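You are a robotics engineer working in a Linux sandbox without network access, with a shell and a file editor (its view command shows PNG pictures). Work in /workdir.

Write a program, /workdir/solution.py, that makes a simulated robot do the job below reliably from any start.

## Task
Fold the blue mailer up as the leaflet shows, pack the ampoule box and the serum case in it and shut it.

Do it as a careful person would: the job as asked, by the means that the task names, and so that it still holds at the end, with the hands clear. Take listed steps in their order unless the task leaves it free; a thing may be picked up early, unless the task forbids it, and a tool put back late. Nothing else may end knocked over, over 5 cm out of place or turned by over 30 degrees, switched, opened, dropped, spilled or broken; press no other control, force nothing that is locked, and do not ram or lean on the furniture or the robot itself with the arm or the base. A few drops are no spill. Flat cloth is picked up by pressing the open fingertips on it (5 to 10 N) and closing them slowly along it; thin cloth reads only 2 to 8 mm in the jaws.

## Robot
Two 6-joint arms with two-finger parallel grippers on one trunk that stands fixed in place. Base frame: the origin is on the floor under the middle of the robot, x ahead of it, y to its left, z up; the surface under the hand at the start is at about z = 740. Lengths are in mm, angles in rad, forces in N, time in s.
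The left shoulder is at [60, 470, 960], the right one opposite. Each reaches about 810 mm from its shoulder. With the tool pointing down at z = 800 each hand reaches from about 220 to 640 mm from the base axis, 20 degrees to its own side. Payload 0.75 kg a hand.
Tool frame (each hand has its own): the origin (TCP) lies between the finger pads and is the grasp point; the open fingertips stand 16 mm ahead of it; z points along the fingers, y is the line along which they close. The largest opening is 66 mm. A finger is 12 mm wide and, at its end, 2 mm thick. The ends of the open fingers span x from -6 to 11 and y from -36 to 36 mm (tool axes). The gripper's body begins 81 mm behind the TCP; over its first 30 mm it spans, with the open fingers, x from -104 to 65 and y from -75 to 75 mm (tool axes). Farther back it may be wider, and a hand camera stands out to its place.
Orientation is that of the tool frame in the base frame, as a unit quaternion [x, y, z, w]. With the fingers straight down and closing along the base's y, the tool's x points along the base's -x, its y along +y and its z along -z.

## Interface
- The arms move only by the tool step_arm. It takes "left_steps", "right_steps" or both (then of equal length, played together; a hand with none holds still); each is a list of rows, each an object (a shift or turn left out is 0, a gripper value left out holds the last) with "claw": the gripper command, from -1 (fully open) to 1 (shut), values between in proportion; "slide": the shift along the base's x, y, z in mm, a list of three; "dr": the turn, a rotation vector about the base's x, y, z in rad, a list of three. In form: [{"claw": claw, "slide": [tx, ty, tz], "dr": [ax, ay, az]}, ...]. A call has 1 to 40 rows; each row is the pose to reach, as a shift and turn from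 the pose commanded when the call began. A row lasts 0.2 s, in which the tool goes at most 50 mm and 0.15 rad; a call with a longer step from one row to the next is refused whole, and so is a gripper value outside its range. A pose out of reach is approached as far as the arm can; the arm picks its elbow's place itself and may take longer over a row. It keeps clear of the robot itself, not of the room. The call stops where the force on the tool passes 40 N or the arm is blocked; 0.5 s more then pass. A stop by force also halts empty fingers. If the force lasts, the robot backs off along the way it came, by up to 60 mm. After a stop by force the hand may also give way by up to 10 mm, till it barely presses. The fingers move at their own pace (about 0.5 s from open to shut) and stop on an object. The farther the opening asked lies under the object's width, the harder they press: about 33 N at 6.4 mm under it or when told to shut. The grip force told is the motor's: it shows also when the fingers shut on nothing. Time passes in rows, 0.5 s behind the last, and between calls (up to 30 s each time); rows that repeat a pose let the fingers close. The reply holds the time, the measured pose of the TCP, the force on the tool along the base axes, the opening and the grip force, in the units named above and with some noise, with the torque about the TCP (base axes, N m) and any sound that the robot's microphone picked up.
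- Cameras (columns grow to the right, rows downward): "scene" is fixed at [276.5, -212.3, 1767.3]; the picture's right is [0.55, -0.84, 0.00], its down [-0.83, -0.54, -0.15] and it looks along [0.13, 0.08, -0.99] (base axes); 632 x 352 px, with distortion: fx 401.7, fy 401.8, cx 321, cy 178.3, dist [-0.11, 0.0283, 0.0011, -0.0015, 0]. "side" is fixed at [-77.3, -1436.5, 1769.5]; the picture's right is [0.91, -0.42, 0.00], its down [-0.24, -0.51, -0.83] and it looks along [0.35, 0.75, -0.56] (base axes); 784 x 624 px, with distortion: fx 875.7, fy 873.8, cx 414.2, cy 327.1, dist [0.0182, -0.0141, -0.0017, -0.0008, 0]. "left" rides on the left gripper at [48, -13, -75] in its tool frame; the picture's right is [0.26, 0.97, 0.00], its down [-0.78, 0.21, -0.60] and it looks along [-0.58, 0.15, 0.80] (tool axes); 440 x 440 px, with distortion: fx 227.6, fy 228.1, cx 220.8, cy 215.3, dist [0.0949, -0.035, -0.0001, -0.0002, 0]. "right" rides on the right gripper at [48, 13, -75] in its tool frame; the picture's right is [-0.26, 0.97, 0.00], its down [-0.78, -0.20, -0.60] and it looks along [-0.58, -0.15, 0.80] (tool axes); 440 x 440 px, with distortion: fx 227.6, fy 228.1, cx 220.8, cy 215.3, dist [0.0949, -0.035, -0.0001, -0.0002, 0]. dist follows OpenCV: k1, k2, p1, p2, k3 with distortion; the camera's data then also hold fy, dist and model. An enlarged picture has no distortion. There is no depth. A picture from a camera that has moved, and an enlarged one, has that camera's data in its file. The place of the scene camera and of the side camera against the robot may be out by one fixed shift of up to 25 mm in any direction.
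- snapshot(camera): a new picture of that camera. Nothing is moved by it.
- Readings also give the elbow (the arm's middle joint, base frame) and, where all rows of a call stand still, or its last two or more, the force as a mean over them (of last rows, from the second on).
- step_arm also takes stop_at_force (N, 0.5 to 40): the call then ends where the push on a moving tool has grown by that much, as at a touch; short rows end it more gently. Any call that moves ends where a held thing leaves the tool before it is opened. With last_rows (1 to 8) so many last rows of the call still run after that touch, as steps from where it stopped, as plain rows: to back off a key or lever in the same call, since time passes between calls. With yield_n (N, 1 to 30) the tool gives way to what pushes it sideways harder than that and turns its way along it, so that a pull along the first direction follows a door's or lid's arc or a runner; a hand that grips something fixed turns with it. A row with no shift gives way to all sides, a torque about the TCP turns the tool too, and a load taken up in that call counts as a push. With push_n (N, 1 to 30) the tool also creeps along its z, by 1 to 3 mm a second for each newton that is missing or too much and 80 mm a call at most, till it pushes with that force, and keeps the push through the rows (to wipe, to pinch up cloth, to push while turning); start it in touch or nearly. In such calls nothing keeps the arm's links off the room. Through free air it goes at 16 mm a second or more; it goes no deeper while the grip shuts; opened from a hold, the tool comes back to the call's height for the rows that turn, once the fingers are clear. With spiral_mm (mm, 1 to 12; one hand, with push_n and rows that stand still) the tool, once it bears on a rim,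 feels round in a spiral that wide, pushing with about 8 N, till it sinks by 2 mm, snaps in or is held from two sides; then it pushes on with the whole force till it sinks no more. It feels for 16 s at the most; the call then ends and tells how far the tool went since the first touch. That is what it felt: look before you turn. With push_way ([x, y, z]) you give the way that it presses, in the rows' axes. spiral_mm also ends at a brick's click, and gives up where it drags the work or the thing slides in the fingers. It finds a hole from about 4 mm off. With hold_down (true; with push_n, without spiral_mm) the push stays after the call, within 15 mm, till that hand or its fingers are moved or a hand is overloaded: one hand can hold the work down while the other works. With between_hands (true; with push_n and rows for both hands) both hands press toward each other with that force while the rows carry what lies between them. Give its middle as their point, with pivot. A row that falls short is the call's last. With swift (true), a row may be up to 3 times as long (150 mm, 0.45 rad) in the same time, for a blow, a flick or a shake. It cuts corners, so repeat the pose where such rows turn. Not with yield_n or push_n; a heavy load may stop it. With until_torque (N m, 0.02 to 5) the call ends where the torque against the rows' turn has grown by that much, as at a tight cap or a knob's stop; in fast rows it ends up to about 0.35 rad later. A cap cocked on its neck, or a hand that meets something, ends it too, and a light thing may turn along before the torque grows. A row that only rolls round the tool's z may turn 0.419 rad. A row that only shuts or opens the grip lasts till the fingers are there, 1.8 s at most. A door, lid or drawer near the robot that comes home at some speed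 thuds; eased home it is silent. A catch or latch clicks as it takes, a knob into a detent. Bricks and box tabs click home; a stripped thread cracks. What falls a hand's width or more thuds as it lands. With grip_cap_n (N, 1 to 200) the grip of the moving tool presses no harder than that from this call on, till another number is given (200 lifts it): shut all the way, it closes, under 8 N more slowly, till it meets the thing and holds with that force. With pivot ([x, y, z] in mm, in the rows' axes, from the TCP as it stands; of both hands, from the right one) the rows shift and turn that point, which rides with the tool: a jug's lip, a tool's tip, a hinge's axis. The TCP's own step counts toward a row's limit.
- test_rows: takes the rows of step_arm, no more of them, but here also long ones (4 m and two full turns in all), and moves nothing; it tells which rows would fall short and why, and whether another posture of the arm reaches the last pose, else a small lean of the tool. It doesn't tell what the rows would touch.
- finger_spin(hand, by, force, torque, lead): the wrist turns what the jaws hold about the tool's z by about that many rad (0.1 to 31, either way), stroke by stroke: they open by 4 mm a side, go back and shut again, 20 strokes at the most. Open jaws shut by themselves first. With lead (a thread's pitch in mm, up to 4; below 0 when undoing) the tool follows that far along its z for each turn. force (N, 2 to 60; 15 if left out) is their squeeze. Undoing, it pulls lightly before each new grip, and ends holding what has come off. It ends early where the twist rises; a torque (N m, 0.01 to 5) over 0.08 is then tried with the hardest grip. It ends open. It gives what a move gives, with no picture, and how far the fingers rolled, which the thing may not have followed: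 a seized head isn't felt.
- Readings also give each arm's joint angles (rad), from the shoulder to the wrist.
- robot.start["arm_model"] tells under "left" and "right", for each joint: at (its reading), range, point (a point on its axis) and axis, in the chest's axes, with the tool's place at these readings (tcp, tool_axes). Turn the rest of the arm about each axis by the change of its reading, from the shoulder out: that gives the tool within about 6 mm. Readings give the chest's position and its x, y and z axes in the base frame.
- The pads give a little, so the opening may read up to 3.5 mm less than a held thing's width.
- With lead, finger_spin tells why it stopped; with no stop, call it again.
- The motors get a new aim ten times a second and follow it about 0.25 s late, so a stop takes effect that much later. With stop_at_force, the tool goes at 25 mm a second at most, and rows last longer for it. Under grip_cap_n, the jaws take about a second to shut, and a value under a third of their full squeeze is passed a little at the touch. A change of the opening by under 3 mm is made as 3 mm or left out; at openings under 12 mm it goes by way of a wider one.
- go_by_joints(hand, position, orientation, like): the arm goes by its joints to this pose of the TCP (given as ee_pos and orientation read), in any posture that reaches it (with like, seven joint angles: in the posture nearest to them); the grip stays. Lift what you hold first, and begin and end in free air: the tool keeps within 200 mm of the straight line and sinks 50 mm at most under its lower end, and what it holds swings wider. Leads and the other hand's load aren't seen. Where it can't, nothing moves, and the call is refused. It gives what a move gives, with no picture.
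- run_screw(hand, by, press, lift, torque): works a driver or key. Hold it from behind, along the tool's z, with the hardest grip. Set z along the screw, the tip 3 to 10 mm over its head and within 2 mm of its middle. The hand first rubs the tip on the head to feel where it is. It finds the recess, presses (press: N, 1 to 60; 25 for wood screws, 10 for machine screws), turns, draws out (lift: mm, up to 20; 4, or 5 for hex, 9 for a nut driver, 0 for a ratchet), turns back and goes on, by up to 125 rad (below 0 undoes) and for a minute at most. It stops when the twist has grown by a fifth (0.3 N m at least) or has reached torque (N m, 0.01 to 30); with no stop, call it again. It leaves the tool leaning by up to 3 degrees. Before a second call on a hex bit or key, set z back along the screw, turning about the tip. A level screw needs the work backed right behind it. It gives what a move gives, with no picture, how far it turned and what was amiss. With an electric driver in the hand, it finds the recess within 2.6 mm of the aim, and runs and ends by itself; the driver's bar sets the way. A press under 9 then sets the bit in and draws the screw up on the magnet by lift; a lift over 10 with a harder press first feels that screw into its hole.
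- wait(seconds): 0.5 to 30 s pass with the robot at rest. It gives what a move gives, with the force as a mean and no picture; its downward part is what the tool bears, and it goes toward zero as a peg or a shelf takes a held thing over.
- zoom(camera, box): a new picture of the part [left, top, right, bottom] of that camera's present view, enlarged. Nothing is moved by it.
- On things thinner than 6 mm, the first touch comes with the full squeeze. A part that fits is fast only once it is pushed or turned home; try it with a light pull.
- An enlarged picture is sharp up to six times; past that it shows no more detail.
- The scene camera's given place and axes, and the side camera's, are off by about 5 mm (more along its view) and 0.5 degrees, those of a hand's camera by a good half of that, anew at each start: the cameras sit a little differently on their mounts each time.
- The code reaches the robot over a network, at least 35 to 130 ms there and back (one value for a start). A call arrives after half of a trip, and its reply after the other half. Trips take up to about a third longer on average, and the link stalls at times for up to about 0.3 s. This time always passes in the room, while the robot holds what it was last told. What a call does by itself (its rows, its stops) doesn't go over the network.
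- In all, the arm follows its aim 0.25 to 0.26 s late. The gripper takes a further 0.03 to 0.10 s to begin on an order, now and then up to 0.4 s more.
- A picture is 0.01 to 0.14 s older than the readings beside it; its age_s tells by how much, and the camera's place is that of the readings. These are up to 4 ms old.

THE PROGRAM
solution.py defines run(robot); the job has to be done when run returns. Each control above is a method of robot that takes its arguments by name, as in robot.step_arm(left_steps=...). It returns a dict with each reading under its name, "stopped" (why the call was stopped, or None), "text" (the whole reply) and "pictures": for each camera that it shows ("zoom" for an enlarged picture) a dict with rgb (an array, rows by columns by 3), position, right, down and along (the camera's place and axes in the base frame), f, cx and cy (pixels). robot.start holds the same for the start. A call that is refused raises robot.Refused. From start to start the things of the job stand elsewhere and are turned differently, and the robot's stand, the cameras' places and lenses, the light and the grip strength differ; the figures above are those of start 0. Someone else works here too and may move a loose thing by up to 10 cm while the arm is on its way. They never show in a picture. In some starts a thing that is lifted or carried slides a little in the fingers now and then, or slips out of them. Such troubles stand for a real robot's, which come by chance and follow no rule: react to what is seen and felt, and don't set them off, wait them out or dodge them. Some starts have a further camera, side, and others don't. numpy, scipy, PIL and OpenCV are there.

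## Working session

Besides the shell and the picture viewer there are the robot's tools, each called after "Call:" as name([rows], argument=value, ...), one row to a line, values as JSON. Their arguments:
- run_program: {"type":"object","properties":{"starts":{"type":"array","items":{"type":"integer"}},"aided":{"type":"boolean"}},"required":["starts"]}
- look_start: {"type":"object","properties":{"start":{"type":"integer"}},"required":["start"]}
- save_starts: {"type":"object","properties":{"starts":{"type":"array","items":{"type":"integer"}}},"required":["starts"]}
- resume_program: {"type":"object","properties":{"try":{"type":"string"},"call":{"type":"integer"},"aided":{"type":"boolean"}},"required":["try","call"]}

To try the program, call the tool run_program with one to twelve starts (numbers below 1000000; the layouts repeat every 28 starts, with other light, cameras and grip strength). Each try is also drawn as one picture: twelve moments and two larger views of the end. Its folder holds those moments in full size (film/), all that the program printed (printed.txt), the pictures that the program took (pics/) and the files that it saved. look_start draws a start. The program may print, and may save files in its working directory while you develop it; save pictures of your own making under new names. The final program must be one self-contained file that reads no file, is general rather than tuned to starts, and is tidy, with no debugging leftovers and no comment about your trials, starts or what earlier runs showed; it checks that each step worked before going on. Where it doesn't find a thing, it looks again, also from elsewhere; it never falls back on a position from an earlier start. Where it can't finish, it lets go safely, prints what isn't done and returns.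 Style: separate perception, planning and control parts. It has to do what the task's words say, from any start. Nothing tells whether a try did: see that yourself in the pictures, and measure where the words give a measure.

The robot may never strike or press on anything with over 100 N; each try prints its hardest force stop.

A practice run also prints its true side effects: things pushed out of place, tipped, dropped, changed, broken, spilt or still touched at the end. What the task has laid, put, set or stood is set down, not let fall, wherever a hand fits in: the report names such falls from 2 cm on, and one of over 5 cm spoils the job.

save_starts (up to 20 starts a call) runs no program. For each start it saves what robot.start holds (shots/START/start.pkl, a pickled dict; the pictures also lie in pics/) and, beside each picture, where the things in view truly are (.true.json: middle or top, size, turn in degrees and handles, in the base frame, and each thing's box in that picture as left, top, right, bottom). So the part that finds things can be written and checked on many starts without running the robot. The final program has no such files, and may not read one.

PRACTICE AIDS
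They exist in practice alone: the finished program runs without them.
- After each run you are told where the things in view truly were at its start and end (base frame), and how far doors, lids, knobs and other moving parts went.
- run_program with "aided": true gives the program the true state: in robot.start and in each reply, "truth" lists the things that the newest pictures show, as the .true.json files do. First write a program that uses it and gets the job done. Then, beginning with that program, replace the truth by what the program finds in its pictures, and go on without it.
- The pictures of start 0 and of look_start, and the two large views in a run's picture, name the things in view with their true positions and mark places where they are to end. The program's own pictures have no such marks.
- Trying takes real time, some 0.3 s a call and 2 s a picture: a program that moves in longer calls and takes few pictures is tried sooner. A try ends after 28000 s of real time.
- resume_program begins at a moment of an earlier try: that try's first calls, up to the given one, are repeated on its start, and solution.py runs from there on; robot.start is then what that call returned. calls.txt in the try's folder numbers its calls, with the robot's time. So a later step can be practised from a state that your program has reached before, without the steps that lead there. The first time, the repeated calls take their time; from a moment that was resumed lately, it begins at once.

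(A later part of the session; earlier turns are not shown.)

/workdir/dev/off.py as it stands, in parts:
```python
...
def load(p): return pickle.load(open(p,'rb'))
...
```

```bash
cd /workdir/dev; cat lib1.py rig.py plan.py
```

```text
class Crease:
    """Geometry of a fold in the mailer's frame."""
    def __init__(self, rig, hinge, out, flip=1):
        self.rig, self.hinge, self.out, self.flip = rig, np.array(hinge, float), np.array(out, float), flip
        self.MR = rig.sight.mailer.T[:3, :3]
    def radial(self, a):
        return self.out * math.cos(rad(a)) + UP * math.sin(rad(a))
    def at(self, a, r, n=0):
        return self.hinge + self.radial(a) * r + self.radial(a - 90) * n
    def pose(self, tip, tilt, op=66):
        d = -self.out * math.sin(rad(tilt)) - UP * math.cos(rad(tilt))
        return tool(self.rig, tip, d, -self.out * self.flip, -op / 2 * self.flip)
def claw(op): return 1 - op / 33
def lift(rig, h, c, r, top=30, tilt=5, F=7, grip=0, come=True, away=True):
    P = lambda a, r, dz=0: c.pose(c.at(a, r) + UP * dz, tilt)
    if come:
        goto(rig, h, P(0, r + 15, 80), claw=-1)
    rig.move(h, P(0, r + 6, 10), 15); rig.learn(h)
    rig.play({h: rig.rows(h, [P(0, r + 3, 4), P(0, r + 2, 0), P(0, r + 2, -1.5), P(0, r + 2, -1.5)], push=np.outer([0, 0, .5, 1], -UP * 4))}); rep(rig, h, 'down', -33 * c.flip)
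    a0 = deg(grip / r); r0 = r * math.cos(rad(a0))
    rig.play({h: rig.rows(h, [P(0, r0 + 1, -1.5), P(0, r0, -1.5), P(0, r0, -1.5), P(0, r0, -1.5)], push=np.outer([0.3, 0.7, 1, 1], -c.MR @ c.out * F) - np.outer([.7, .4, .3, .2], UP * 4))}); rep(rig, h, 'in', -33 * c.flip)
    A = np.arange(a0, top + 1, 4)
    rig.play({h: rig.rows(h, [P(a, r, -grip) for a in A], push=[-c.MR @ c.radial(min(a, 20)) * F * np.interp(a, [35, 60], [1, 0.1]) for a in A])}); rep(rig, h, 'up', -33 * c.flip)
    state(rig, 'lifted')
    if away:
        rig.move(h, P(top, r + 20), 8); state(rig, 'rest')
def tipshot(rig, h, side, tag, w=40):
    c = rig.view(h).cam
    p = c.project(apply(rig.read_pose(h), [2.5, side * rig.now[h + '_opening'] / 2, 16]))[0]
    z = rig.robot.zoom(camera=h, box=[int(p[0] - w * 1.25), int(p[1] - w), int(p[0] + w * 1.25), int(p[1] + w)])
    film(z['pictures']['zoom']['rgb'], tag)
def pin(rig, h, X, Y, az, tilt, F=16, op=66):
    R = axes(dirn(az, tilt), [math.cos(rad(az + 90)), math.sin(rad(az + 90)), 0])
    T = rig.sight.mailer.T @ frame(R, np.array([X, Y, 3.5]) - R @ [8, 0, 16])
    goto(rig, h, shifted(T, -T[:3, 2] * 40 + UP * 110), claw=claw(op))
    rig.move(h, shifted(T, 12 * UP), 20); rig.learn(h)
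    rig.play({h: rig.rows(h, [shifted(T, 6 * UP), T, T, T, T], push=np.outer([0, 0, 0.3, 0.7, 1], -UP * F))}); rep(rig, h, 'pin')
    return T
def caplift(rig, h, c, r, cap=6, top=28, grip=0, come=True, tilt=5, shots=False):
    P = lambda a, r, dz=0: c.pose(c.at(a, r) + UP * dz, tilt)
    def tell(tag):
        rep(rig, h, tag, -c.flip * rig.now[h + '_opening'] / 2); print('    grip', rig.now[h + '_finger_force']); state(rig)
        if shots: tipshot(rig, h, -c.flip, tag)
    if come: goto(rig, h, P(0, r + 15, 80), claw=-1)
    rig.move(h, P(0, r + 6, 10), 15, claw=-1, hold=2); rig.learn(h)
    rig.play({h: rig.rows(h, [P(0, r + 4, 4), P(0, r + 4, 0), P(0, r + 4, -1.5), P(0, r + 4, -1.5)])}); rep(rig, h, 'down', -33 * c.flip)
    rig.play({h: rig.rows(h, [P(0, r + 4, -1.5)] * 3, claw=1)}, grip_cap_n=cap); tell('cap')
    a0 = deg(grip / r)
    for A in (np.arange(a0 + 2, a0 + 9, 2), np.arange(a0 + 10, top + 1, 3)):
        rig.play({h: rig.rows(h, [P(a, r + 4, -grip) for a in A])}); tell('%d' % A[-1])
    return P
def chain(c, a1, b, rho, n=1.5):
    return c.at(a1, 61.2) + c.radial(a1 + b / 2) * 6.7 + c.radial(a1 + b) * rho + c.radial(a1 + b - 90) * n
def dense(keys, n=3):
    keys = np.array(keys, float); t = np.arange((len(keys) - 1) * n + 1) / n
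    return np.column_stack([np.interp(t, np.arange(len(keys)), k) for k in keys.T])
def clear(m, T, op, skip=12):
    """nearest panels to the hand's parts (fingertips left out)"""
    fin = FINGER[FINGER[:, 2] < 16 - skip] + [0, op / 2, 0]
    out = []
    for part, P in (('+', fin), ('-', fin * [1, -1, 1]), ('body', BODY)):
        W = apply(T, P)
        d = {short(n): PANELS[n].distance(apply(inv(F), W)).min() for n, F in m.frames().items()}; d['table'] = W[:, 2].min() - 740
        out += ['%s:%s %.0f' % (part, k, v) for k, v in d.items() if v < (12 if part == 'body' else 5)]
    return ' '.join(out)
def orient(close, tilt, lean=0):
    """closing (+y) direction horizontal 'close'; fingers tilted towards +y by tilt, and towards tool +x by lean"""
    return axes(-UP, close) @ rot([1, 0, 0], -rad(tilt)) @ rot([0, 1, 0], rad(lean))
def put(rig, R, tip, side):
    return rig.sight.mailer.T @ frame(R, np.asarray(tip, float) - R @ [2.5, side, 16])
def on(name, angles, p):
    return apply(Mailer(np.eye(4)).folded(angles).frames()[name], p)
def pin_auto(rig, h, X, Y, azs, F=15, op=66, tilts=(5, 12, 20, 28, 36, 44), D=None):
    def T(az, tilt):
        R = axes(dirn(az, tilt), [math.cos(rad(az + 90)), math.sin(rad(az + 90)), 0])
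        return rig.sight.mailer.T @ frame(R, np.array([X, Y, 3.5]) - R @ [8, 0, 16])
    az, tilt = max(((a, t) for t in tilts for a in azs), key=lambda k: min(1, ease(h, [T(*k)] + ([] if D is None else [D @ T(*k)]), NEAR)))
    print('   pin az', az, 'tilt', tilt)
    return pin(rig, h, X, Y, az, tilt, F, op)
def edge_lift(rig, h, E, n, r, top=35, flip=1, come=True, name=None, lean=0):
    """E: edge point (table level), n: outward, r: distance from the hinge"""
    MR = rig.sight.mailer.T[:3, :3]; n = unit(n); E = np.array(E, float)
    R = orient(n * flip, -9 * flip, lean)
    P = lambda a, out, dz=0: put(rig, R, E + n * ((r + out) * math.cos(rad(a)) - r) + UP * (1.5 + dz + (r + out) * math.sin(rad(a))), 33 * flip)
    if come: goto(rig, h, P(0, 15, 80), claw=-1)
    for k in range(4):
        for cap, A in ((4, [2, 4]), (5, np.arange(3, top + 1, 4))):
            rig.move(h, P(0, 6, 10), 15, claw=-1, hold=2); rig.learn(h)
            rig.play({h: rig.rows(h, [P(0, 4, 4), P(0, 4, 0), P(0, 4, -1.5), P(0, 4, -1.5)], push=np.outer([0, 0, .5, 1], -UP * 2))})
            rig.play({h: rig.rows(h, [P(0, 3, -1.5)] * 5, claw=claw(44), push=-MR @ n * 1.5 - UP * 3)}, grip_cap_n=cap); o0 = rig.now[h + '_opening']
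            rig.play({h: rig.rows(h, [P(a, 2) for a in A], push=-MR @ n * 2.5)}); o1 = rig.now[h + '_opening']; state(rig, 'lift op %.1f -> %.1f' % (o0, o1))
            rig.move(h, P(A[-1], 10), 3, claw=-1, hold=2); state(rig, '   rest'); print('      ', rig.th.get(name))
        if rig.th[name] > 4: break
    rig.move(h, P(A[-1], 15, 30), grip_cap_n=200)
def lid_point(a, p, wing=0, lid=9):
    k = min(1, a / 12)
    return on('right wing', {'back': a, 'lid': lid * k, 'right wing': wing + 6 * k}, p)

def slerp(keys, a):
    """keys: [(a, R)]"""
    for (a0, R0), (a1, R1) in zip(keys, keys[1:]):
        if a <= a1 or a1 == keys[-1][0]:
            return blend(frame(R0), frame(R1), (a - a0) / (a1 - a0))[:3, :3]
R_W0 = axes(dirn(180, 55), [1, 0, 0]); R_W90 = axes(dirn(180, 45), [0, 1, 0])
WKEYS = [(0, R_W0), (15, rot([1, 0, 0], rad(15)) @ R_W0), (80, R_W90), (140, rot([1, 0, 0], rad(-5)) @ R_W90)]
def wingpose(rig, a):
    return put(rig, slerp(WKEYS, a), on('lid', {'back': a, 'lid': min(8, a)}, [100, 192, -1]) + UP * max(0, 3.5 - a), 33)
def drag(rig, h, T, x, y, F=15):
    M0 = rig.sight.mailer.T; d = np.array([x, y, 740]) - M0[:3, 3]
    rig.play({h: rig.rows(h, line(T, shifted(T, d), 10), push=-UP * F + unit(d) * F * 0.45)})
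    rig.play({h: rig.rows(h, [shifted(T, d)] * 2, push=-UP * F)})
    rig.sight.mailer = Mailer(shifted(M0, d), rig.sight.mailer.angles)
def angles(rig):
    return {n.replace(' wall top', ' top').replace(' wall', '').replace('lid wing', 'wing').replace(' flap', ''): a for n, a in rig.th.items()}


class Unreachable(Exception):
    pass


def line(A, B, step=30.0, turn=0.12):
    d, a = gap(A, B)
    n = max(1, math.ceil(d / step), math.ceil(a / turn))
    return [blend(A, B, (i + 1) / n) for i in range(n)]


def polyline(A, poses, step=30.0, turn=0.12):
    out = []
    for B in poses:
        out += line(A, B, step, turn)
        A = B
    return out


class Rig:
    """Both arms, moved in true coordinates.  aim: joint readings wanted; cmd: pose commanded, which leads the aim by sag and friction."""
    FRICTION = np.array([2.5, 18.0, 9.0, 4.0, 4.0, 4.0]) / 1000
    STIFFNESS = np.array([130.0, 250.0, 300.0, 50.0, 80.0, 10.0])
    SAG = np.array([0.0, -22.0, -3.0, 0.0, 0.0, 0.0]) / 1000

    def __init__(self, robot):
        self.robot = robot
        self.now = robot.start
        self.sight = Sight()
        self.cmd = {h: self.read_pose(h) for h in HANDS}
        self.aim = {h: self.read_joints(h) for h in HANDS}
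        self.bias = {h: self.SAG.copy() for h in HANDS}
        self.way = {h: np.zeros(6) for h in HANDS}
        self.grey = {}

    def read_pose(self, h):
        return frame(Rot.from_quat(self.now[h + '_orientation']).as_matrix(), self.now[h + '_ee_pos'])

    def read_joints(self, h):
        return np.delete(np.array(self.now[h + '_joint angles']), 2)

    def joints(self, h):
        return self.aim[h] + self.sight.offset[h]

    def pose(self, h):
        return ARMS[h].forward(self.read_joints(h) + self.sight.offset[h])

    def target(self, h):
        return ARMS[h].forward(self.joints(h))

    def force(self, h):
        return np.array(self.now.get(h + '_mean force', self.now[h + '_wrist_force']))

    def joint_rows(self, h, path, claw=None):
        """Rows (readings aimed at, friction state, pose to command, claw) that take the arm along a path of true joint angles."""
        out, last, way = [], self.aim[h], self.way[h]
        for i, q in enumerate(path - self.sight.offset[h]):
            way = np.clip(way + (q - last) / 0.002, -1, 1)
            out.append((q, way, ARMS[h].forward(q + self.bias[h] + way * self.FRICTION), claw[i] if isinstance(claw, list) else claw))
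            last = q
        return out

    def rows(self, h, poses, claw=None, push=None):
        """Rows along the poses; push is the force (one, or one for each pose) that the fingertips are to exert there."""
        path = ARMS[h].follow(self.joints(h), poses)
        if path is None or min(ARMS[h].margin(q) for q in path) < 0.01:
            raise Unreachable('%s hand' % h)
        if push is not None:
            path = path + [ARMS[h].torques(q, F) / self.STIFFNESS for q, F in zip(path, np.broadcast_to(push, (len(path), 3)))]
        return self.joint_rows(h, path, claw)

    def play(self, plans, **opts):
        n = max(len(p) for p in plans.values())
        plans = {h: p + [p[-1]] * (n - len(p)) for h, p in plans.items()}
        last, fine = dict(self.cmd), {h: [] for h in plans}
        for i in range(n):
            parts = max(len(line(last[h], p[i][2], 49.0, 0.148)) for h, p in plans.items())
            for h, p in plans.items():
                fine[h] += [(p[i][0], p[i][1], blend(last[h], p[i][2], (k + 1) / parts), p[i][3]) for k in range(parts)]
                last[h] = p[i][2]
        for i in range(0, len(next(iter(fine.values()))), 40):
            args = {}
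            for h, p in fine.items():
                args[h + '_steps'] = [dict(slide=(T[:3, 3] - self.cmd[h][:3, 3]).tolist(), dr=rotvec(T[:3, :3] @ self.cmd[h][:3, :3].T).tolist(), **({} if claw is None else {'claw': float(claw)})) for _, _, T, claw in p[i:i + 40]]
            self.now = self.robot.step_arm(**args, **opts)
            for h, p in fine.items():
                self.aim[h], self.way[h], self.cmd[h], _ = p[i:i + 40][-1]
            if self.now['stopped']:
                for h in fine:
                    self.aim[h], self.cmd[h] = self.read_joints(h), self.read_pose(h)
                return self.now['stopped']

    def plan(self, h, poses, step=30.0, turn=0.12, claw=None):
        return self.rows(h, polyline(self.target(h), poses if isinstance(poses, list) else [poses], step, turn), claw)

    def move(self, h, poses, step=30.0, turn=0.12, claw=None, hold=0, **opts):
        p = self.plan(h, poses, step, turn, claw)
        return self.play({h: p + [p[-1]] * hold}, **opts)

    def learn(self, h, gain=0.7):
        """After a move through free air: take what is left of the joint error into the bias."""
        self.bias[h] = np.clip(self.bias[h] + gain * (self.aim[h] - self.read_joints(h)), -0.06, 0.06)

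    def jump(self, h, q):
        """Goes by the joints to the true joint angles q."""
        q = q - self.sight.offset[h]
        T = ARMS[h].forward(q)
        self.now = self.robot.go_by_joints(hand=h, position=T[:3, 3].tolist(), orientation=Rot.from_matrix(T[:3, :3]).as_quat().tolist(),
                                           like=np.insert(q, 2, 0.0).tolist())
        self.cmd[h], self.aim[h] = T, self.read_joints(h)

    def view(self, name, around=None):
        """A new picture; for the scene camera, enlarged around the given points."""
        if around is None:
            cam = Camera(self.robot.snapshot(camera=name)['pictures'][name])
        else:
            cam = self.zoom(name, around)
        if name not in self.grey:
            self.grey[name] = table_colour(cam)
        return View(name, cam, self.grey[name], self.read_joints(name) if name in HANDS else None)

    def zoom(self, name, pts):
        cam = self.fixed[name]
        px = cam.project(pts)
        H, W = cam.rgb.shape[:2]
        lo, hi = px.min(0), px.max(0)
        box = [int(max(0, lo[0])), int(max(0, lo[1])), int(min(W, hi[0] + 1)), int(min(H, hi[1] + 1))]
        return Camera(self.robot.zoom(camera=name, box=box)['pictures']['zoom'])


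def shell(near, far, pitch=11.0):
    """Points on the sides and ends of a tapered block between two rectangles (x0, x1, y0, y1, z)."""
    near, far, out = np.array(near, float), np.array(far, float), []
    layers = math.ceil(abs(near[4] - far[4]) / pitch) + 1
    for k, t in enumerate(np.linspace(0, 1, layers)):
        x0, x1, y0, y1, z = near + t * (far - near)
        xs, ys = (np.linspace(a, b, math.ceil(abs(b - a) / pitch) + 1) for a, b in ((x0, x1), (y0, y1)))
        out += [(x, y, z) for x in xs for y in ys if k in (0, layers - 1) or x in (x0, x1) or y in (y0, y1)]
    return np.array(out)


FINGER = np.vstack([shell((-3, 8, 0, 2, 16), (-23, 25, 5, 26, -32), 7.0), shell((-26, 27, 6, 26, -39), (-31, 31, 7, 26, -52)), shell((-31, 31, 7, 26, -62), (-25, 25, 7, 26, -80))])
BODY = np.vstack([shell((-25, 25, -75, 75, -81), (-25, 25, -75, 75, -111)), shell((-104, -25, -25, 25, -81), (-104, -25, -25, 25, -135)),
                  shell((25, 65, -25, 25, -72), (25, 65, -25, 25, -100)), shell((-35, 35, -35, 35, -111), (-35, 35, -35, 35, -220), 16.0)])


def hull(opening):
    finger = FINGER + [0, opening / 2, 0]
    return np.vstack([finger, finger * [1, -1, 1], BODY])


def posture(h, T, near):
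    """The joint angles for a pose that lie nearest to the given ones, or None."""
    found = [q for q in ARMS[h].solutions(T) if ARMS[h].margin(q) > 0.08]
    return min(found, key=lambda q: np.abs(q - near).sum() + 4 * (q[4] < 0)) if found else None


def ease(h, poses, near):
    """How freely the arm follows the poses: 1 or more where it stays clear of its full stretch, joint limits and straight wrist."""
    arm, first = ARMS[h], posture(h, poses[0], near)
    path = None if first is None else arm.follow(first, poses)
    if path is None:
        return -1.0
    return min(min((arm.upper + arm.fore - np.linalg.norm(arm.links(q)[1] - arm.shoulder)) / 20, arm.margin(q) / 0.15, abs(q[4]) / 0.4) for q in path)


def joint_line(a, b, step=0.07):
    n = max(1, math.ceil(np.max(np.abs(b - a) * [1, 1, 1, 0.6, 0.6, 0.55]) / step))
    return a + (b - a) * (np.arange(1, n + 1) / n)[:, None]


def survey_postures(h, mailer, start, count=8):
    """Postures, as unlike each other as may be, in which the hand's camera looks at the flat blank."""
    arm, found = ARMS[h], []
    for X, Y, heading, tilt, roll in itertools.product((20, 130), (-20, 70), range(0, 360, 60), (10, 40), range(0, 360, 45)):
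        R = rot(UP, rad(heading)) @ rot([0, 1, 0], rad(tilt)) @ DOWN_R @ rot(UP, rad(roll))
        along = R @ [-0.58, 0.15 * SIDE[h], 0.8]
        T = frame(R, apply(mailer.T, [-SIDE[h] * X, Y, 0]) + along / along[2] * 190 - R @ [48, -13 * SIDE[h], -75])
        if along[2] < -0.78 and T[2, 3] > TABLE_Z + 90 and 290 < T[0, 3] < 500:
            found += [q for q in arm.solutions(T) if arm.margin(q) > 0.2 and q[4] > 0.45 and abs(q[3]) < 1.3 and abs(q[5]) < 2.4]
    found, chosen = np.array(found), [start]
    for _ in range(count):
        chosen.append(found[np.argmax(np.min([np.linalg.norm((found - q) * [2, 1, 1, 1.5, 1.5, 0.6], axis=1) for q in chosen], axis=0))])
    return sorted(chosen[1:], key=lambda q: q[5] * np.sign(chosen[1][5] - start[5]))
```

```bash
cd /workdir/dev; cat dbg.py dry.py mk.py last.sh; for f in e26 e27 e29 e30 e33 e35 e36; do echo "#### $f"; cat $f.py; done
```

```text
import pickle, base64, sys, traceback
np.set_printoptions(precision=1, suppress=True, linewidth=200)
TRUTH = {}
FILM = []
CALLS = []
MARKS = {}
class Spy:
    def __init__(self, robot):
        self._r = robot; self.start = robot.start; self.Refused = robot.Refused
        self.n = RESUME['n'] if RESUME else 0
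    def __getattr__(self, name):
        def call(**k):
            self.n += 1
            r = getattr(self._r, name)(**k)
            for t in r.get('truth', []): TRUTH[t['name'].replace('blue mailer ', '')] = t
            if r.get('stopped'): print('   STOPPED call', self.n, r['stopped'][:250], r['left_wrist_force'], r['right_wrist_force'])
            if 'sound' in r.get('text', '').lower() or 'click' in r.get('text', '').lower(): print('   SOUND call', self.n, extra(r)[:200])
            return r
        return call
def make_rig(robot):
    rig = Rig(robot)
    rig.fixed = {k: Camera(robot.start['pictures'][k] if k in robot.start['pictures'] else robot.snapshot(camera=k)['pictures'][k]) for k in ('scene', 'side')}
    for t in robot.start.get('truth', []): TRUTH[t['name'].replace('blue mailer ', '')] = t
    if RESUME:
        d = pickle.loads(RESUME['rig']); rig.sight.offset, rig.sight.mount = d.pop('offset'), d.pop('mount'); rig.sight.mailer = Mailer(*d.pop('mailer'))
        rig.__dict__.update(d)
    return rig
def mark(rig, tag, **extra):
    rig.now = rig.robot.wait(seconds=0.5)
    MARKS[tag] = dict(n=rig.robot.n, rig=pickle.dumps(dict({k: v for k, v in rig.__dict__.items() if k not in ('robot', 'now', 'sight', 'fixed')}, offset=rig.sight.offset, mount=rig.sight.mount, mailer=(rig.sight.mailer.T, rig.sight.mailer.angles))), extra=extra)
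    dump('marks', MARKS); print('MARK', tag, rig.robot.n)
def true_frame(rig):
    t = TRUTH['blue mailer']
    return frame(rot(UP, rad(t['yaw'])), [t['centre'][0], t['centre'][1], 740.0])
def short(n):
    return ''.join(w[0] for w in n.split()).upper()
def state(rig, tag='', snap=True):
    th = {}
    for cam in (('scene', 'side', 'right', 'left') if snap else ()):
        th.update({t['name'].replace('blue mailer ', ''): t for t in rig.robot.snapshot(camera=cam).get('truth', [])})
    if not snap: th = {t['name'].replace('blue mailer ', ''): t for t in rig.now.get('truth', [])}
    s = ' '.join('%s=%d' % (short(n), round(t['now'])) for n, t in sorted(th.items()) if 'now' in t and abs(t['now']) >= 1)
    m = th.get('blue mailer')
    rig.th = {**getattr(rig, 'th', {}), **{n: t['now'] for n, t in th.items() if 'now' in t}}
    print('[%s] t=%.0f' % (tag, rig.now['time']), (m['centre'], m['yaw'], m['tilt']) if m else '', s)
def arm(rig, h, tag=''):
    T = rig.pose(h)
    print('  %s %s p' % (tag, h), T[:3, 3], 'err', T[:3, 3] - rig.target(h)[:3, 3], 'rot', np.degrees(rotvec(T[:3, :3] @ rig.target(h)[:3, :3].T)), 'F', rig.force(h), 'op', rig.now[h + '_opening'], rig.now['stopped'] or '', extra(rig.now))
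def extra(r):
    keep = [l for l in r['text'].split('\n') if not any(l.startswith(k) for k in ('time', 'left_', 'right_', 'chest', 'left joints', 'right joints'))]
    return ' | '.join(keep)
def dump(name, obj):
    pickle.dump(obj, open(name + '.pkl', 'wb'))
def camdict(c):
    return dict(rgb=c.rgb, T=c.T, K=c.K, dist=c.dist)
def run(robot):
    f = open('log.txt', 'w'); old = sys.stdout; sys.stdout = f
    try:
        main(Spy(robot))
    except Exception:
        traceback.print_exc(file=f); print('EXC', traceback.format_exc()[-300:], file=old)
    finally:
        sys.stdout = old; f.close()
def at_tip(tip, R, opening=0.0, finger=0):
    return frame(R, np.asarray(tip, float) - R @ [2.5, finger * (opening / 2 + 1), 16])
def tip_of(T, opening=0.0, finger=0):
    return apply(T, [2.5, finger * (opening / 2 + 1), 16])
def lean(d, a):
    return -UP * math.cos(rad(a)) + unit(d) * math.sin(rad(a))
def film(rgb, tag):
    im = cv2.resize(np.ascontiguousarray(rgb[:, :, ::-1]), (int(320 * rgb.shape[1] / rgb.shape[0]), 320), interpolation=cv2.INTER_AREA)
    x = max(0, (im.shape[1] - 400) // 2); im = np.ascontiguousarray(im[:, x:x + 400]); im = np.pad(im, ((0, 0), (0, 400 - im.shape[1]), (0, 0)))
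    cv2.putText(im, tag, (5, 20), 0, 0.6, (0, 255, 255), 2); FILM.append(im)
    ims = FILM + [0 * im] * (-len(FILM) % 4)
    cv2.imwrite('sheet.png', np.vstack([np.hstack(ims[i:i + 4]) for i in range(0, len(ims), 4)]))
def look(rig, p, w=200, tag='', cam='side'):
    if cam in HANDS:
        z = rig.view(cam).cam
    else:
        c = rig.fixed[cam]
        z = rig.zoom(cam, [p + c.T[:3, 0] * w * a * 0.8 * c.rgb.shape[1] / c.rgb.shape[0] + c.T[:3, 1] * w * b * 0.8 for a in (-1, 1) for b in (-1, 1)])
    film(z.rgb, tag)
    return z

def rep(rig, h, tag='', y=0):
    M = rig.sight.mailer.T
    print(' ', tag, h[0], 'tip', apply(inv(M) @ rig.pose(h), [2.5, y, 16]), 'aim', apply(inv(M) @ rig.target(h), [2.5, y, 16]), 'F', M[:3,:3].T @ rig.force(h), 'q %.2f %.2f %.2f' % tuple(rig.joints(h)[3:]), 'op', rig.now[h + '_opening'], rig.now['stopped'] or '', extra(rig.now))
def setup(rig):
    S = rig.sight
    state(rig); S.mailer = Mailer(true_frame(rig))
    park = {h: posture(h, frame(DOWN_R, [330, SIDE[h] * 430, 1020]), np.array([0, 0, 1.5, 0, 1.3, 0])) for h in HANDS}
    for h in HANDS: rig.jump(h, park[h])
    views = [rig.view('scene', apply(S.mailer.T, [[x, y, 0] for x in (-240, 240) for y in (-130, 300)]))]
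    E = []
    for h in HANDS:
        for q in survey_postures(h, S.mailer, park[h]):
            rig.play({h: rig.joint_rows(h, joint_line(rig.joints(h), q))}); E.append((rig.read_joints(h) - rig.aim[h]) * 1000); rig.learn(h, 0.3)
            views.append(rig.view(h))
        rig.play({h: rig.joint_rows(h, joint_line(rig.joints(h), park[h]))})
    print('joint err', np.mean(E, 0), np.std(E, 0))
    c = S.calibrate(views, [36, 28, 20, 14, 10, 6, 4, 3, 3])
    print((c[:, 1] / c[:, 0]).min(), S.mailer.T[:2, 3], {h: S.offset[h] * 1000 for h in HANDS}, {n: v[:3] for n, v in S.mount.items()})
def tool(rig, tip, d, y, side=0):
    R = axes(d, y)
    return rig.sight.mailer.T @ frame(R, np.asarray(tip, float) - R @ [2.5, side, 16])
def dirn(az, tilt):
    """fingers pointing to azimuth az (mailer frame), tilted from straight down"""
    return np.array([math.cos(rad(az)) * math.sin(rad(tilt)), math.sin(rad(az)) * math.sin(rad(tilt)), -math.cos(rad(tilt))])
def goto(rig, h, T, claw=None):
    q = posture(h, T, rig.joints(h) * [1, 1, 1, 0.5, 1, 0.5])
    if q is None: raise Unreachable(h)
    A = rig.target(h)
    for up in (0, 40, 80, 120):
        a, b = posture(h, shifted(A, UP * up), rig.joints(h)), posture(h, shifted(T, UP * up), q)
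        if a is None or b is None: break
        path = np.vstack([joint_line(rig.joints(h), a), joint_line(a, b), joint_line(b, q)])
        low = [apply(ARMS[h].forward(p), hull(66))[:, 2].min() for p in path]
        if min(low) > min(low[0], low[-1], 820) - 3: break
    rig.play({h: rig.joint_rows(h, path, claw)}); rig.learn(h, 0.5)
NEAR = np.array([0, 0, 1.5, 0, 1.0, 0])
def hold(rig, h, X, Y, az=None, tilts=(5, 12, 20, 28, 36), F=14, roll=0, also=()):
    az = (30 if h == 'left' else 150) if az is None else az
    C = [tool(rig, [X, Y, 3 + 6 * math.sin(rad(t))], dirn(az, t), rot(dirn(az, t), rad(roll)) @ [math.cos(rad(az + 90)), math.sin(rad(az + 90)), 0]) for t in tilts]
    T = max(C, key=lambda T: min(1, ease(h, [T] + [D @ T for D in also], NEAR)))
    goto(rig, h, shifted(T, -T[:3, 2] * 90), claw=1)
    rig.move(h, shifted(T, 12 * UP), 20); rig.learn(h)
    rig.play({h: rig.rows(h, [shifted(T, 6 * UP), T, T, T, T], push=np.outer([0, 0, 0.3, 0.7, 1], -UP * F))}); rep(rig, h, 'hold')
    return T
def release(rig, h, back=90):
    T = rig.pose(h)
    rig.move(h, [shifted(T, 10 * UP), shifted(T, 10 * UP - back * T[:3, 2])], 20)
def see(rig, tag, p=(60, 40, 30), w=170, cam='side'):
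    look(rig, apply(rig.sight.mailer.T, p), w, tag, cam); state(rig, tag)
def around(m):
    F = m.frames(); P = np.vstack([apply(F[n], np.column_stack([p.rings[0], np.zeros(len(p.rings[0]))])) for n, p in PANELS.items()])
    return np.vstack([P + d for d in ([20, 20, 0], [-20, -20, 0], [20, -20, 0], [-20, 20, 0])])
def track(rig, slack=5, loose={}, cams=('scene',), truth=True):
    S = rig.sight
    m = S.mailer.folded({n.replace(' wall top', ' top').replace(' wall', '').replace('lid wing', 'wing').replace(' flap', ''): a for n, a in rig.th.items()}) if truth else S.mailer
    views = [rig.view(c, around(m) if c == 'scene' else None) for c in cams]
    S.mailer, sd, cnt = S.refine(views, m, slack, loose, [20, 12, 6, 4, 3] if slack > 4 else [8, 4, 3])
    print('   track', S.mailer.T[:2, 3], 'yaw %.1f' % deg(math.atan2(S.mailer.T[1, 0], S.mailer.T[0, 0])), sum(cnt.values()), {short(n): (round(S.mailer.angles[n]), round(sd[n], 1)) for n in loose})
def slide(rig, x, y, yaw=-90, X=135, F=12):
    M0 = rig.sight.mailer.T; M1 = frame(rot(UP, rad(yaw)), [x, y, 740]); T = {}
    for h in HANDS:
        T[h] = hold(rig, h, -SIDE[h] * X, -10, F=F, also=[M1 @ inv(M0)])
    path = line(M0, M1, 10, 0.05)
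    rig.play({h: rig.rows(h, [M @ inv(M0) @ T[h] for M in path], push=-UP * F) for h in HANDS})
    rig.sight.mailer = Mailer(M1, rig.sight.mailer.angles)
    for h in HANDS: rep(rig, h, 'slid')
    for h in HANDS: release(rig, h)
def park(rig, h):
    goto(rig, h, frame(DOWN_R, [330, SIDE[h] * 380, 940]))
"""kinematic dry run of solution.py (needs a RESUME blob): reach, singularities, clearances"""
from scipy.spatial import cKDTree
exec(open('/workdir/solution.py').read())
class Fake:
    start = pickle.load(open('/workdir/shots/0/start.pkl', 'rb')); Refused = KeyError
    def wait(self, **k): return RIG.now
OPEN = {h: 66 for h in HANDS}; LOG = []
def sync(self):
    self.now = dict(self.now, stopped=None, text='')
    for h in HANDS: self.now[h + '_joint angles'] = np.insert(self.aim[h], 2, 0); self.now[h + '_opening'] = OPEN[h]
def play(self, plans, **opts):
    n = max(len(p) for p in plans.values()); box = low = near = sing = marg = reach = stand = 999; step = 0
    for i in range(n):
        for h, p in plans.items():
            r = p[min(i, len(p) - 1)]; step = max(step, np.abs(r[0] - self.aim[h]).max()); self.aim[h], self.way[h], self.cmd[h] = r[:3]
            if r[3] is not None: OPEN[h] = 33 * (1 - r[3])
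            sing = min(sing, abs(self.joints(h)[4])); marg = min(marg, ARMS[h].margin(self.joints(h))); reach = min(reach, 606 - np.linalg.norm(ARMS[h].links(self.joints(h))[1] - ARMS[h].shoulder))
        H = {h: apply(self.target(h), hull(OPEN[h])) for h in HANDS}
        for h in plans:
            low = min(low, apply(self.target(h), BODY)[:, 2].min() - 740); stand = min(stand, np.maximum(H[h][:, 0] - 185, H[h][:, 2] - 835).min())
        if any(f.name == 'goto' for f in traceback.extract_stack()):
            F = self.sight.mailer.frames()
            for h in plans: box = min(box, min(PANELS[k].distance(apply(inv(F[k]), H[h])).min() for k in F))
        near = min(near, cKDTree(H['left']).query(H['right'])[0].min())
    sync(self)
    bad = ['%s %.2f' % (k, v) for k, v, lim in (('body z', low, 15), ('hands', near, 35), ('box', box, 12), ('q4', sing, 0.25), ('limit', marg, 0.1), ('reach', reach, 12), ('stand', stand, 15), ('-step', -step, -0.2)) if v < lim]
    if bad: print('   !!', list(plans), 'line', [f.lineno for f in traceback.extract_stack()[-4:-1] if f.filename == '<string>'], bad)
def jump(self, h, q): self.aim[h] = q - self.sight.offset[h]; sync(self)
Rig.play, Rig.jump = play, jump; Rig.STIFFNESS = Rig.STIFFNESS * 1e3
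_make = make_rig
def make_rig(robot):
    global RIG
    RIG = _make(robot); RIG.th = Th(RIG.th); sync(RIG); return RIG
def nop(*a, **k): pass
class Th(dict):
    def __missing__(self, k): return 5.0
Rig.th = Th()
tipshot = see = state = look = dump = mark = track = nop
TRUTH['ampoule box'] = dict(centre=[359, 198], yaw=43); TRUTH['serum case'] = dict(centre=[412, -496], yaw=93)
def angles(rig): return Th(rig.sight.mailer.angles)
def rep(rig, h, tag='', y=0): print('  ', tag, h[0], 'q', np.round(rig.joints(h), 2).tolist())
main(Fake())
#!/usr/bin/env python3
"""mk.py exp.py [run mark] : assemble solution.py for development"""
import sys,pickle,glob,py_compile
files=open('/workdir/dev/parts.txt').read().split()
src=''.join(open('/workdir/dev/'+f).read() for f in files)
res=None
if len(sys.argv)>2:
    d=glob.glob('/workdir/runs/%03d_*'%int(sys.argv[2]))[0]
    res=pickle.load(open(d+'/marks.pkl','rb'))[sys.argv[3]]
    print('try',d.split('/')[-1],'call',res['n'])
src+='\nimport pickle\nRESUME = pickle.loads(%r)\n'%pickle.dumps(res)
src+=open('/workdir/dev/dbg.py').read()+open('/workdir/dev/lib1.py').read()+open('/workdir/dev/job.py').read()+open('/workdir/dev/'+sys.argv[1]).read()
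open('/workdir/solution.py','w').write(src); py_compile.compile('/workdir/solution.py',doraise=True); print('ok')
#!/bin/bash
cd /workdir; d=$(ls -d runs/* | tail -1); echo $d; sed "s/np.float64//g" $d/log.txt | cut -c1-260; if [ -f $d/sheet.png ]; then cp $d/sheet.png tmp/a.png; else python3 -c "
import cv2,numpy as np; cv2.imwrite('tmp/a.png',np.zeros((8,8,3),np.uint8))"; fi; true
#### e26
def main(robot):
    rig = make_rig(robot); state(rig)
    for f in (s_clear, s_inner, s_wing, s_front, s_back, s_ears):
        print('==', f.__name__); f(rig); mark(rig, f.__name__[2:])
        if 'Fake' in globals(): rig.sight.mailer = rig.sight.mailer.folded({s_wing: {'back': 40, 'right wing': 15}, s_front: {'front': 74}, s_back: {'back': 66}}.get(f, {}))
#### e27
def main(robot):
    rig = make_rig(robot); fit(rig, {'back': 8, 'front': 8})
    fold_ears(rig, 'right'); mark(rig, 'rears')
    if 'Fake' in globals(): rig.sight.mailer = rig.sight.mailer.folded({'right back ear': 75, 'right front ear': 75})
    straddle(rig, 'right'); rep(rig, 'right', 'g'); see(rig, 'g', (60, 0, 40), 130)
    for a, b in ((66, 50), (50, 32), (32, 14), (14, 50)):
        cinch(rig, 'right', a, b); rep(rig, 'right', 'g'); see(rig, 'g%d' % b, (60, 0, 40), 130)
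    release(rig, 'left'); fit(rig, {'back': 8, 'front': 8}); mark(rig, 'g')
    if 'Fake' in globals(): rig.sight.mailer = rig.sight.mailer.folded({'back': 74, 'front': 74})
    fold_ears(rig, 'left'); see(rig, 'lears', (0, 0, 40), 160); mark(rig, 'ears')
#### e29
def main(robot):
    rig = make_rig(robot); fit(rig, {'back': 8, 'front': 8}); print(rig.force('left'))
    for tag in cinch(rig, 'right'):
        rep(rig, 'right', tag); see(rig, tag, (60, 0, 40), 130)
    fit(rig, {'back': 8, 'front': 8}); print(rig.force('left'))
    release(rig, 'left'); fit(rig, {'back': 8, 'front': 8}); mark(rig, 'g')
#### e30
def main(robot):
    rig = make_rig(robot); fake = 'Fake' in globals()
    release(rig, 'left'); park(rig, 'left'); park(rig, 'right'); pin_base(rig, 'right'); fit(rig, {'back': 8, 'front': 8})
    fold_ears(rig, 'left'); fit(rig, {'back': 8, 'front': 8}); mark(rig, 'ears')
    if fake: rig.sight.mailer = rig.sight.mailer.folded({'left back ear': 75, 'left front ear': 75})
    for tag in cinch(rig, 'left'):
        rep(rig, 'left', tag); state(rig, tag)
    release(rig, 'right', 120); park(rig, 'right'); fit(rig, {'back': 8, 'front': 8}); mark(rig, 'g')
    if fake: rig.sight.mailer = rig.sight.mailer.folded({'back': 90, 'front': 90})
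    prefold(rig, 'right'); mark(rig, 'prefold')
#### e33
def main(robot):
    rig = make_rig(robot); fake = 'Fake' in globals()
    if fake: rig.sight.mailer = rig.sight.mailer.folded({'back': 86, 'front': 90, 'right outer': 90, 'right top': 90, 'right inner': 90})
    rig.move('right', shifted(rig.target('right'), Bench(rig, 'right').vec([150, -20, 30])))
    h = 'left'; T = rig.pose(h); rig.move(h, shifted(T, UP * 2), claw=claw(50), hold=2); release(rig, h, 100); fit(rig, {'back': 8, 'front': 8}, 'uncinched')
    wall_top(rig, 'right'); fit(rig, {'back': 8, 'front': 8}, 'held')
    roll_a(rig, h); roll_b(rig, h)
    if fake: rig.sight.mailer = rig.sight.mailer.folded({'left outer': 90, 'left top': 90, 'left inner': 90})
    rig.move(h, shifted(rig.target(h), Bench(rig, h).vec([150, -20, 30]))); wall_top(rig, h); state(rig, 'top')
    for h in HANDS: release(rig, h); park(rig, h)
    fit(rig, {'back': 8, 'front': 8, 'lid': 8}, 'box'); mark(rig, 'box')
    if not fake: TRUTH['ampoule box'] = dict(centre=[555, 246], yaw=45); TRUTH['serum case'] = dict(centre=[412, -496], yaw=93)
    else: TRUTH['ampoule box'] = dict(centre=[555, 246], yaw=45)
    pack(rig, 'left', TRUTH['ampoule box'], -27); park(rig, 'left'); shove(rig, -1, -18); see(rig, 'ampoule', (0, 0, 30), 120, 'scene'); print(TRUTH['ampoule box']['centre'], TRUTH['ampoule box']['yaw'])
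    pack(rig, 'right', TRUTH['serum case'], 24); see(rig, 'serum', (0, 0, 30), 120, 'scene'); print(TRUTH['serum case']['centre'], TRUTH['serum case']['yaw'])
    fit(rig, {'back': 8, 'front': 8, 'lid': 8}, 'packed'); mark(rig, 'packed')
#### e35
def retrue(rig, **fake):
    if 'Fake' in globals(): rig.sight.mailer = rig.sight.mailer.folded({k.replace('_', ' '): v for k, v in fake.items()})
    else: state(rig); rig.sight.mailer = Mailer(true_frame(rig), {**rig.sight.mailer.angles, **angles(rig)})
def main(robot):
    rig = make_rig(robot); retrue(rig)
    brace(rig, 'right'); retrue(rig); rep(rig, 'right')
    twist_wing(rig, 'left'); retrue(rig, left_wing=60); mark(rig, 'twisted')
    P = fold_wing(rig, 'left'); see(rig, 'left wing', (0, 40, 120), 150); leave_wing(rig, 'left', P); retrue(rig, left_wing=92)
    release(rig, 'right'); brace(rig, 'left'); retrue(rig); rep(rig, 'left')
    fold_tuck(rig, 'right'); retrue(rig, tuck=60)
    P = fold_wing(rig, 'right'); see(rig, 'right wing', (0, 40, 120), 150); leave_wing(rig, 'right', P); retrue(rig, right_wing=92); mark(rig, 'wings')
    shut(rig, 'right')
    rig.move('right', shifted(rig.target('right'), UP * 100)); release(rig, 'left'); see(rig, 'clear', (0, 0, 60), 110); rig.robot.wait(seconds=20); see(rig, 'end', (0, 0, 60), 110)
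#### e36
def retrue(rig, **fake):
    if 'Fake' in globals(): rig.sight.mailer = rig.sight.mailer.folded({k.replace('_', ' '): v for k, v in fake.items()})
    else: state(rig); rig.sight.mailer = Mailer(true_frame(rig), {**rig.sight.mailer.angles, **angles(rig)})
def main(robot):
    rig = make_rig(robot); release(rig, 'left'); retrue(rig)
    brace(rig, 'left'); retrue(rig); rep(rig, 'left')
    shut(rig, 'right')
    rig.move('right', shifted(rig.target('right'), UP * 60)); see(rig, 'clear', (0, 0, 60), 110); retrue(rig); mark(rig, 'shut')
    press_lid(rig, 'right', 10, 0); press_lid(rig, 'right', 22, 0); press_lid(rig, 'right', 22, 30)
```

```bash
cd /workdir; ls shots/1 shots/1/pics; python3 - <<'E'
import json,pickle
d=json.load(open('shots/1/pics/000_scene.true.json'))
print(type(d)); 
for t in (d if isinstance(d,list) else d.get('things',d)): print(t)
s=pickle.load(open('shots/1/start.pkl','rb')); print(s.keys()); print({k:(v if k!='rgb' else v.shape) for k,v in s['pictures']['scene'].items()})
E
cat dev/t9.py; ls runs | tail -5; ls runs/056*; nproc; df -h /workdir | tail -1
```

```text
shots/1:
pics
start.pkl

shots/1/pics:
000_left.json
000_left.png
000_left.true.json
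000_right.json
000_right.png
000_right.true.json
000_scene.json
000_scene.png
000_scene.true.json
000_side.json
000_side.png
000_side.true.json
<class 'dict'>
{'name': 'blue mailer', 'centre': [380.0, -159.0, 741.0], 'size': [186.0, 118.0, 3.0], 'yaw': -94.0, 'tilt': 0, 'foot_top_z': [740.0, 743.0], 'box': [306, 165, 372, 230]}
{'name': 'ampoule box', 'centre': [359.0, 198.0, 749.0], 'size': [95.0, 52.0, 18.0], 'yaw': 43.0, 'tilt': 0, 'foot_top_z': [740.0, 758.0], 'box': [250, 116, 268, 143]}
{'name': 'blue mailer inside', 'top': [384.0, -160.0, 743.0], 'size': [142.0, 91.0], 'yaw': -94.0}
{'name': 'serum case', 'centre': [412.0, -496.0, 749.0], 'size': [91.0, 51.0, 18.0], 'yaw': 93.0, 'tilt': 0, 'foot_top_z': [740.0, 758.0], 'box': [409, 247, 443, 280]}
{'name': 'blue mailer left inner wall', 'centre': [392.0, 31.0, 741.0], 'handles': [[394.0, 54.0, 741.0]], 'moves': 'turns', 'axis': [1.0, -0.07, 0.0], 'pivot': [390.0, 1.0, 741.0], 'now': 0.0, 'shut_open': [90.0, 0.0], 'box': [282, 140, 318, 172]}
{'name': 'blue mailer left wall top', 'centre': [390.0, -2.0, 741.0], 'moves': 'turns', 'axis': [1.0, -0.07, 0.0], 'pivot': [390.0, -5.0, 741.0], 'now': 0.0, 'shut_open': [90.0, 0.0], 'box': [293, 152, 320, 174]}
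{'name': 'blue mailer left outer wall', 'centre': [388.0, -36.0, 741.0], 'moves': 'turns', 'axis': [1.0, -0.07, 0.0], 'pivot': [386.0, -66.0, 741.0], 'now': -0.0, 'shut_open': [90.0, 0.0], 'box': [293, 153, 332, 188]}
{'name': 'blue mailer left front ear', 'centre': [299.0, -38.0, 741.0], 'handles': [[305.0, -17.0, 741.0]], 'moves': 'turns', 'axis': [1.0, -0.07, 0.0], 'pivot': [296.0, -64.0, 741.0], 'now': -0.0, 'shut_open': [90.0, 0.0], 'box': [285, 177, 305, 199]}
{'name': 'blue mailer right inner wall', 'centre': [367.0, -350.0, 741.0], 'handles': [[366.0, -372.0, 741.0]], 'moves': 'turns', 'axis': [-1.0, 0.07, 0.0], 'pivot': [369.0, -320.0, 741.0], 'now': 0.0, 'shut_open': [90.0, 0.0], 'box': [361, 222, 391, 259]}
{'name': 'blue mailer right wall top', 'centre': [369.0, -317.0, 741.0], 'moves': 'turns', 'axis': [-1.0, 0.07, 0.0], 'pivot': [370.0, -313.0, 741.0], 'now': 0.0, 'shut_open': [90.0, 0.0], 'box': [359, 221, 386, 246]}
{'name': 'blue mailer left back ear', 'centre': [475.0, -49.0, 741.0], 'handles': [[473.0, -28.0, 741.0]], 'moves': 'turns', 'axis': [1.0, -0.07, 0.0], 'pivot': [476.0, -76.0, 741.0], 'now': 0.0, 'shut_open': [90.0, 0.0], 'box': [325, 147, 347, 165]}
{'name': 'blue mailer right outer wall', 'centre': [372.0, -283.0, 741.0], 'moves': 'turns', 'axis': [-1.0, 0.07, 0.0], 'pivot': [374.0, -252.0, 741.0], 'now': -0.0, 'shut_open': [90.0, 0.0], 'box': [345, 206, 384, 245]}
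{'name': 'blue mailer right back ear', 'centre': [460.0, -281.0, 741.0], 'handles': [[455.0, -302.0, 741.0]], 'moves': 'turns', 'axis': [-1.0, 0.07, 0.0], 'pivot': [464.0, -255.0, 741.0], 'now': 0.0, 'shut_open': [90.0, 0.0], 'box': [372, 197, 389, 216]}
{'name': 'blue mailer right front ear', 'centre': [284.0, -269.0, 741.0], 'handles': [[287.0, -290.0, 741.0]], 'moves': 'turns', 'axis': [-1.0, 0.07, 0.0], 'pivot': [284.0, -243.0, 741.0], 'now': -0.0, 'shut_open': [90.0, 0.0], 'box': [330, 230, 354, 251]}
{'name': 'blue mailer front wall', 'centre': [291.0, -154.0, 741.0], 'moves': 'turns', 'axis': [0.07, 1.0, 0.0], 'pivot': [321.0, -156.0, 741.0], 'now': 0.0, 'shut_open': [90.0, 0.0], 'box': [292, 188, 344, 243]}
{'name': 'blue mailer back wall', 'centre': [469.0, -165.0, 741.0], 'moves': 'turns', 'axis': [-0.07, -1.0, 0.0], 'pivot': [439.0, -163.0, 741.0], 'now': -0.0, 'shut_open': [90.0, 0.0], 'box': [334, 154, 383, 206]}
dict_keys(['stopped', 'text', 'time', 'left_ee_pos', 'left_orientation', 'left_wrist_force', 'left_ft_torque', 'left_opening', 'left_finger_force', 'left_joint angles', 'left_elbow', 'right_ee_pos', 'right_orientation', 'right_wrist_force', 'right_ft_torque', 'right_opening', 'right_finger_force', 'right_joint angles', 'right_elbow', 'chest position', 'chest axes', 'pictures', 'arm_model'])
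{'position': array([  18.3, -438.2, 2079. ]), 'right': array([ 0.7167, -0.6974,  0.    ]), 'down': array([-0.6505, -0.6685, -0.3605]), 'along': array([ 0.2514,  0.2584, -0.9327]), 'f': 437.4, 'cx': 321.0, 'cy': 178.3, 'fy': 437.5, 'dist': array([-0.11  ,  0.0283,  0.0011, -0.0015,  0.    ]), 'model': 'radial', 'age_s': 0.085, 'rgb': (352, 632, 3)}
import pickle, json, glob
exec(''.join(open('/workdir/dev/'+f).read() for f in ('base.py','model.py','see.py')))
ims=[]; crops=[]
for s in range(14):
    st=pickle.load(open(f'shots/{s}/start.pkl','rb'))
    T={}
    for f in glob.glob(f'shots/{s}/pics/*.true.json'):
        d=json.load(open(f)); 
        for t in (d if isinstance(d,list) else d.get('things',d)): T[t['name']]=t
    cam=Camera(st['pictures']['scene']); grey=table_colour(cam); v=View('scene',cam,grey)
    g=np.mgrid[800:100:-2.5,560:-620:-2.5]; P=np.column_stack([g[0].ravel(),g[1].ravel(),np.full(g[0].size,740)])
    im=np.nan_to_num(sample(v.rgb,cam.project(P).reshape(*g[0].shape,2))).clip(0,255).astype(np.uint8)[:,:,::-1].copy()
    px=lambda x,y:(int((560-y)/2.5),int((800-x)/2.5))
    m=Mailer(frame(rot(UP,rad(-90)),[322,-70,740]))
    for n,p in PANELS.items(): cv2.polylines(im,[np.array([px(*apply(m.T,[*q,0])[:2]) for q in p.rings[0]])],True,(0,0,255),1)
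    cv2.circle(im,px(555,245),22,(0,200,0),1); cv2.putText(im,str(s),(5,20),0,.7,(0,255,255),2); ims.append(im)
    print(s,grey.round(),end=' ')
    for n in ('ampoule box','serum case'):
        for cn in ('scene','left','right'):
            try: d=json.load(open(glob.glob(f'shots/{s}/pics/*{cn}.true.json')[0]))
            except IndexError: continue
            for t in (d if isinstance(d,list) else d.get('things',d)):
                if t['name']==n and cn!='scene' and len(crops)<16:
                    c=Camera(st['pictures'][cn]); w=View(cn,c,table_colour(c)); u,vv=map(int,c.project(t['centre'])[0])
                    cr=cv2.getRectSubPix(w.rgb.clip(0,255).astype(np.uint8),(118,118),(u,vv)); crops.append(cv2.resize(cr[:,:,::-1],(118,140)))
print()
H,W=ims[0].shape[:2]
crops+=[0*crops[0]]*(16-len(crops))
ims+=[np.vstack([np.hstack(crops[k:k+4]),np.hstack(crops[k+4:k+8])]) for k in (0,8)]
cv2.imwrite('tmp/a.png',np.vstack([np.hstack(ims[i:i+4]) for i in range(0,16,4)]))
052_start1
053_start1
054_start1
055_start1
056_start1
calls.txt
film
film.png
log.txt
marks.pkl
pics
printed.txt
sheet.png
solution.py
2
/dev/vda        252G  2.1G   80G   3% /
```

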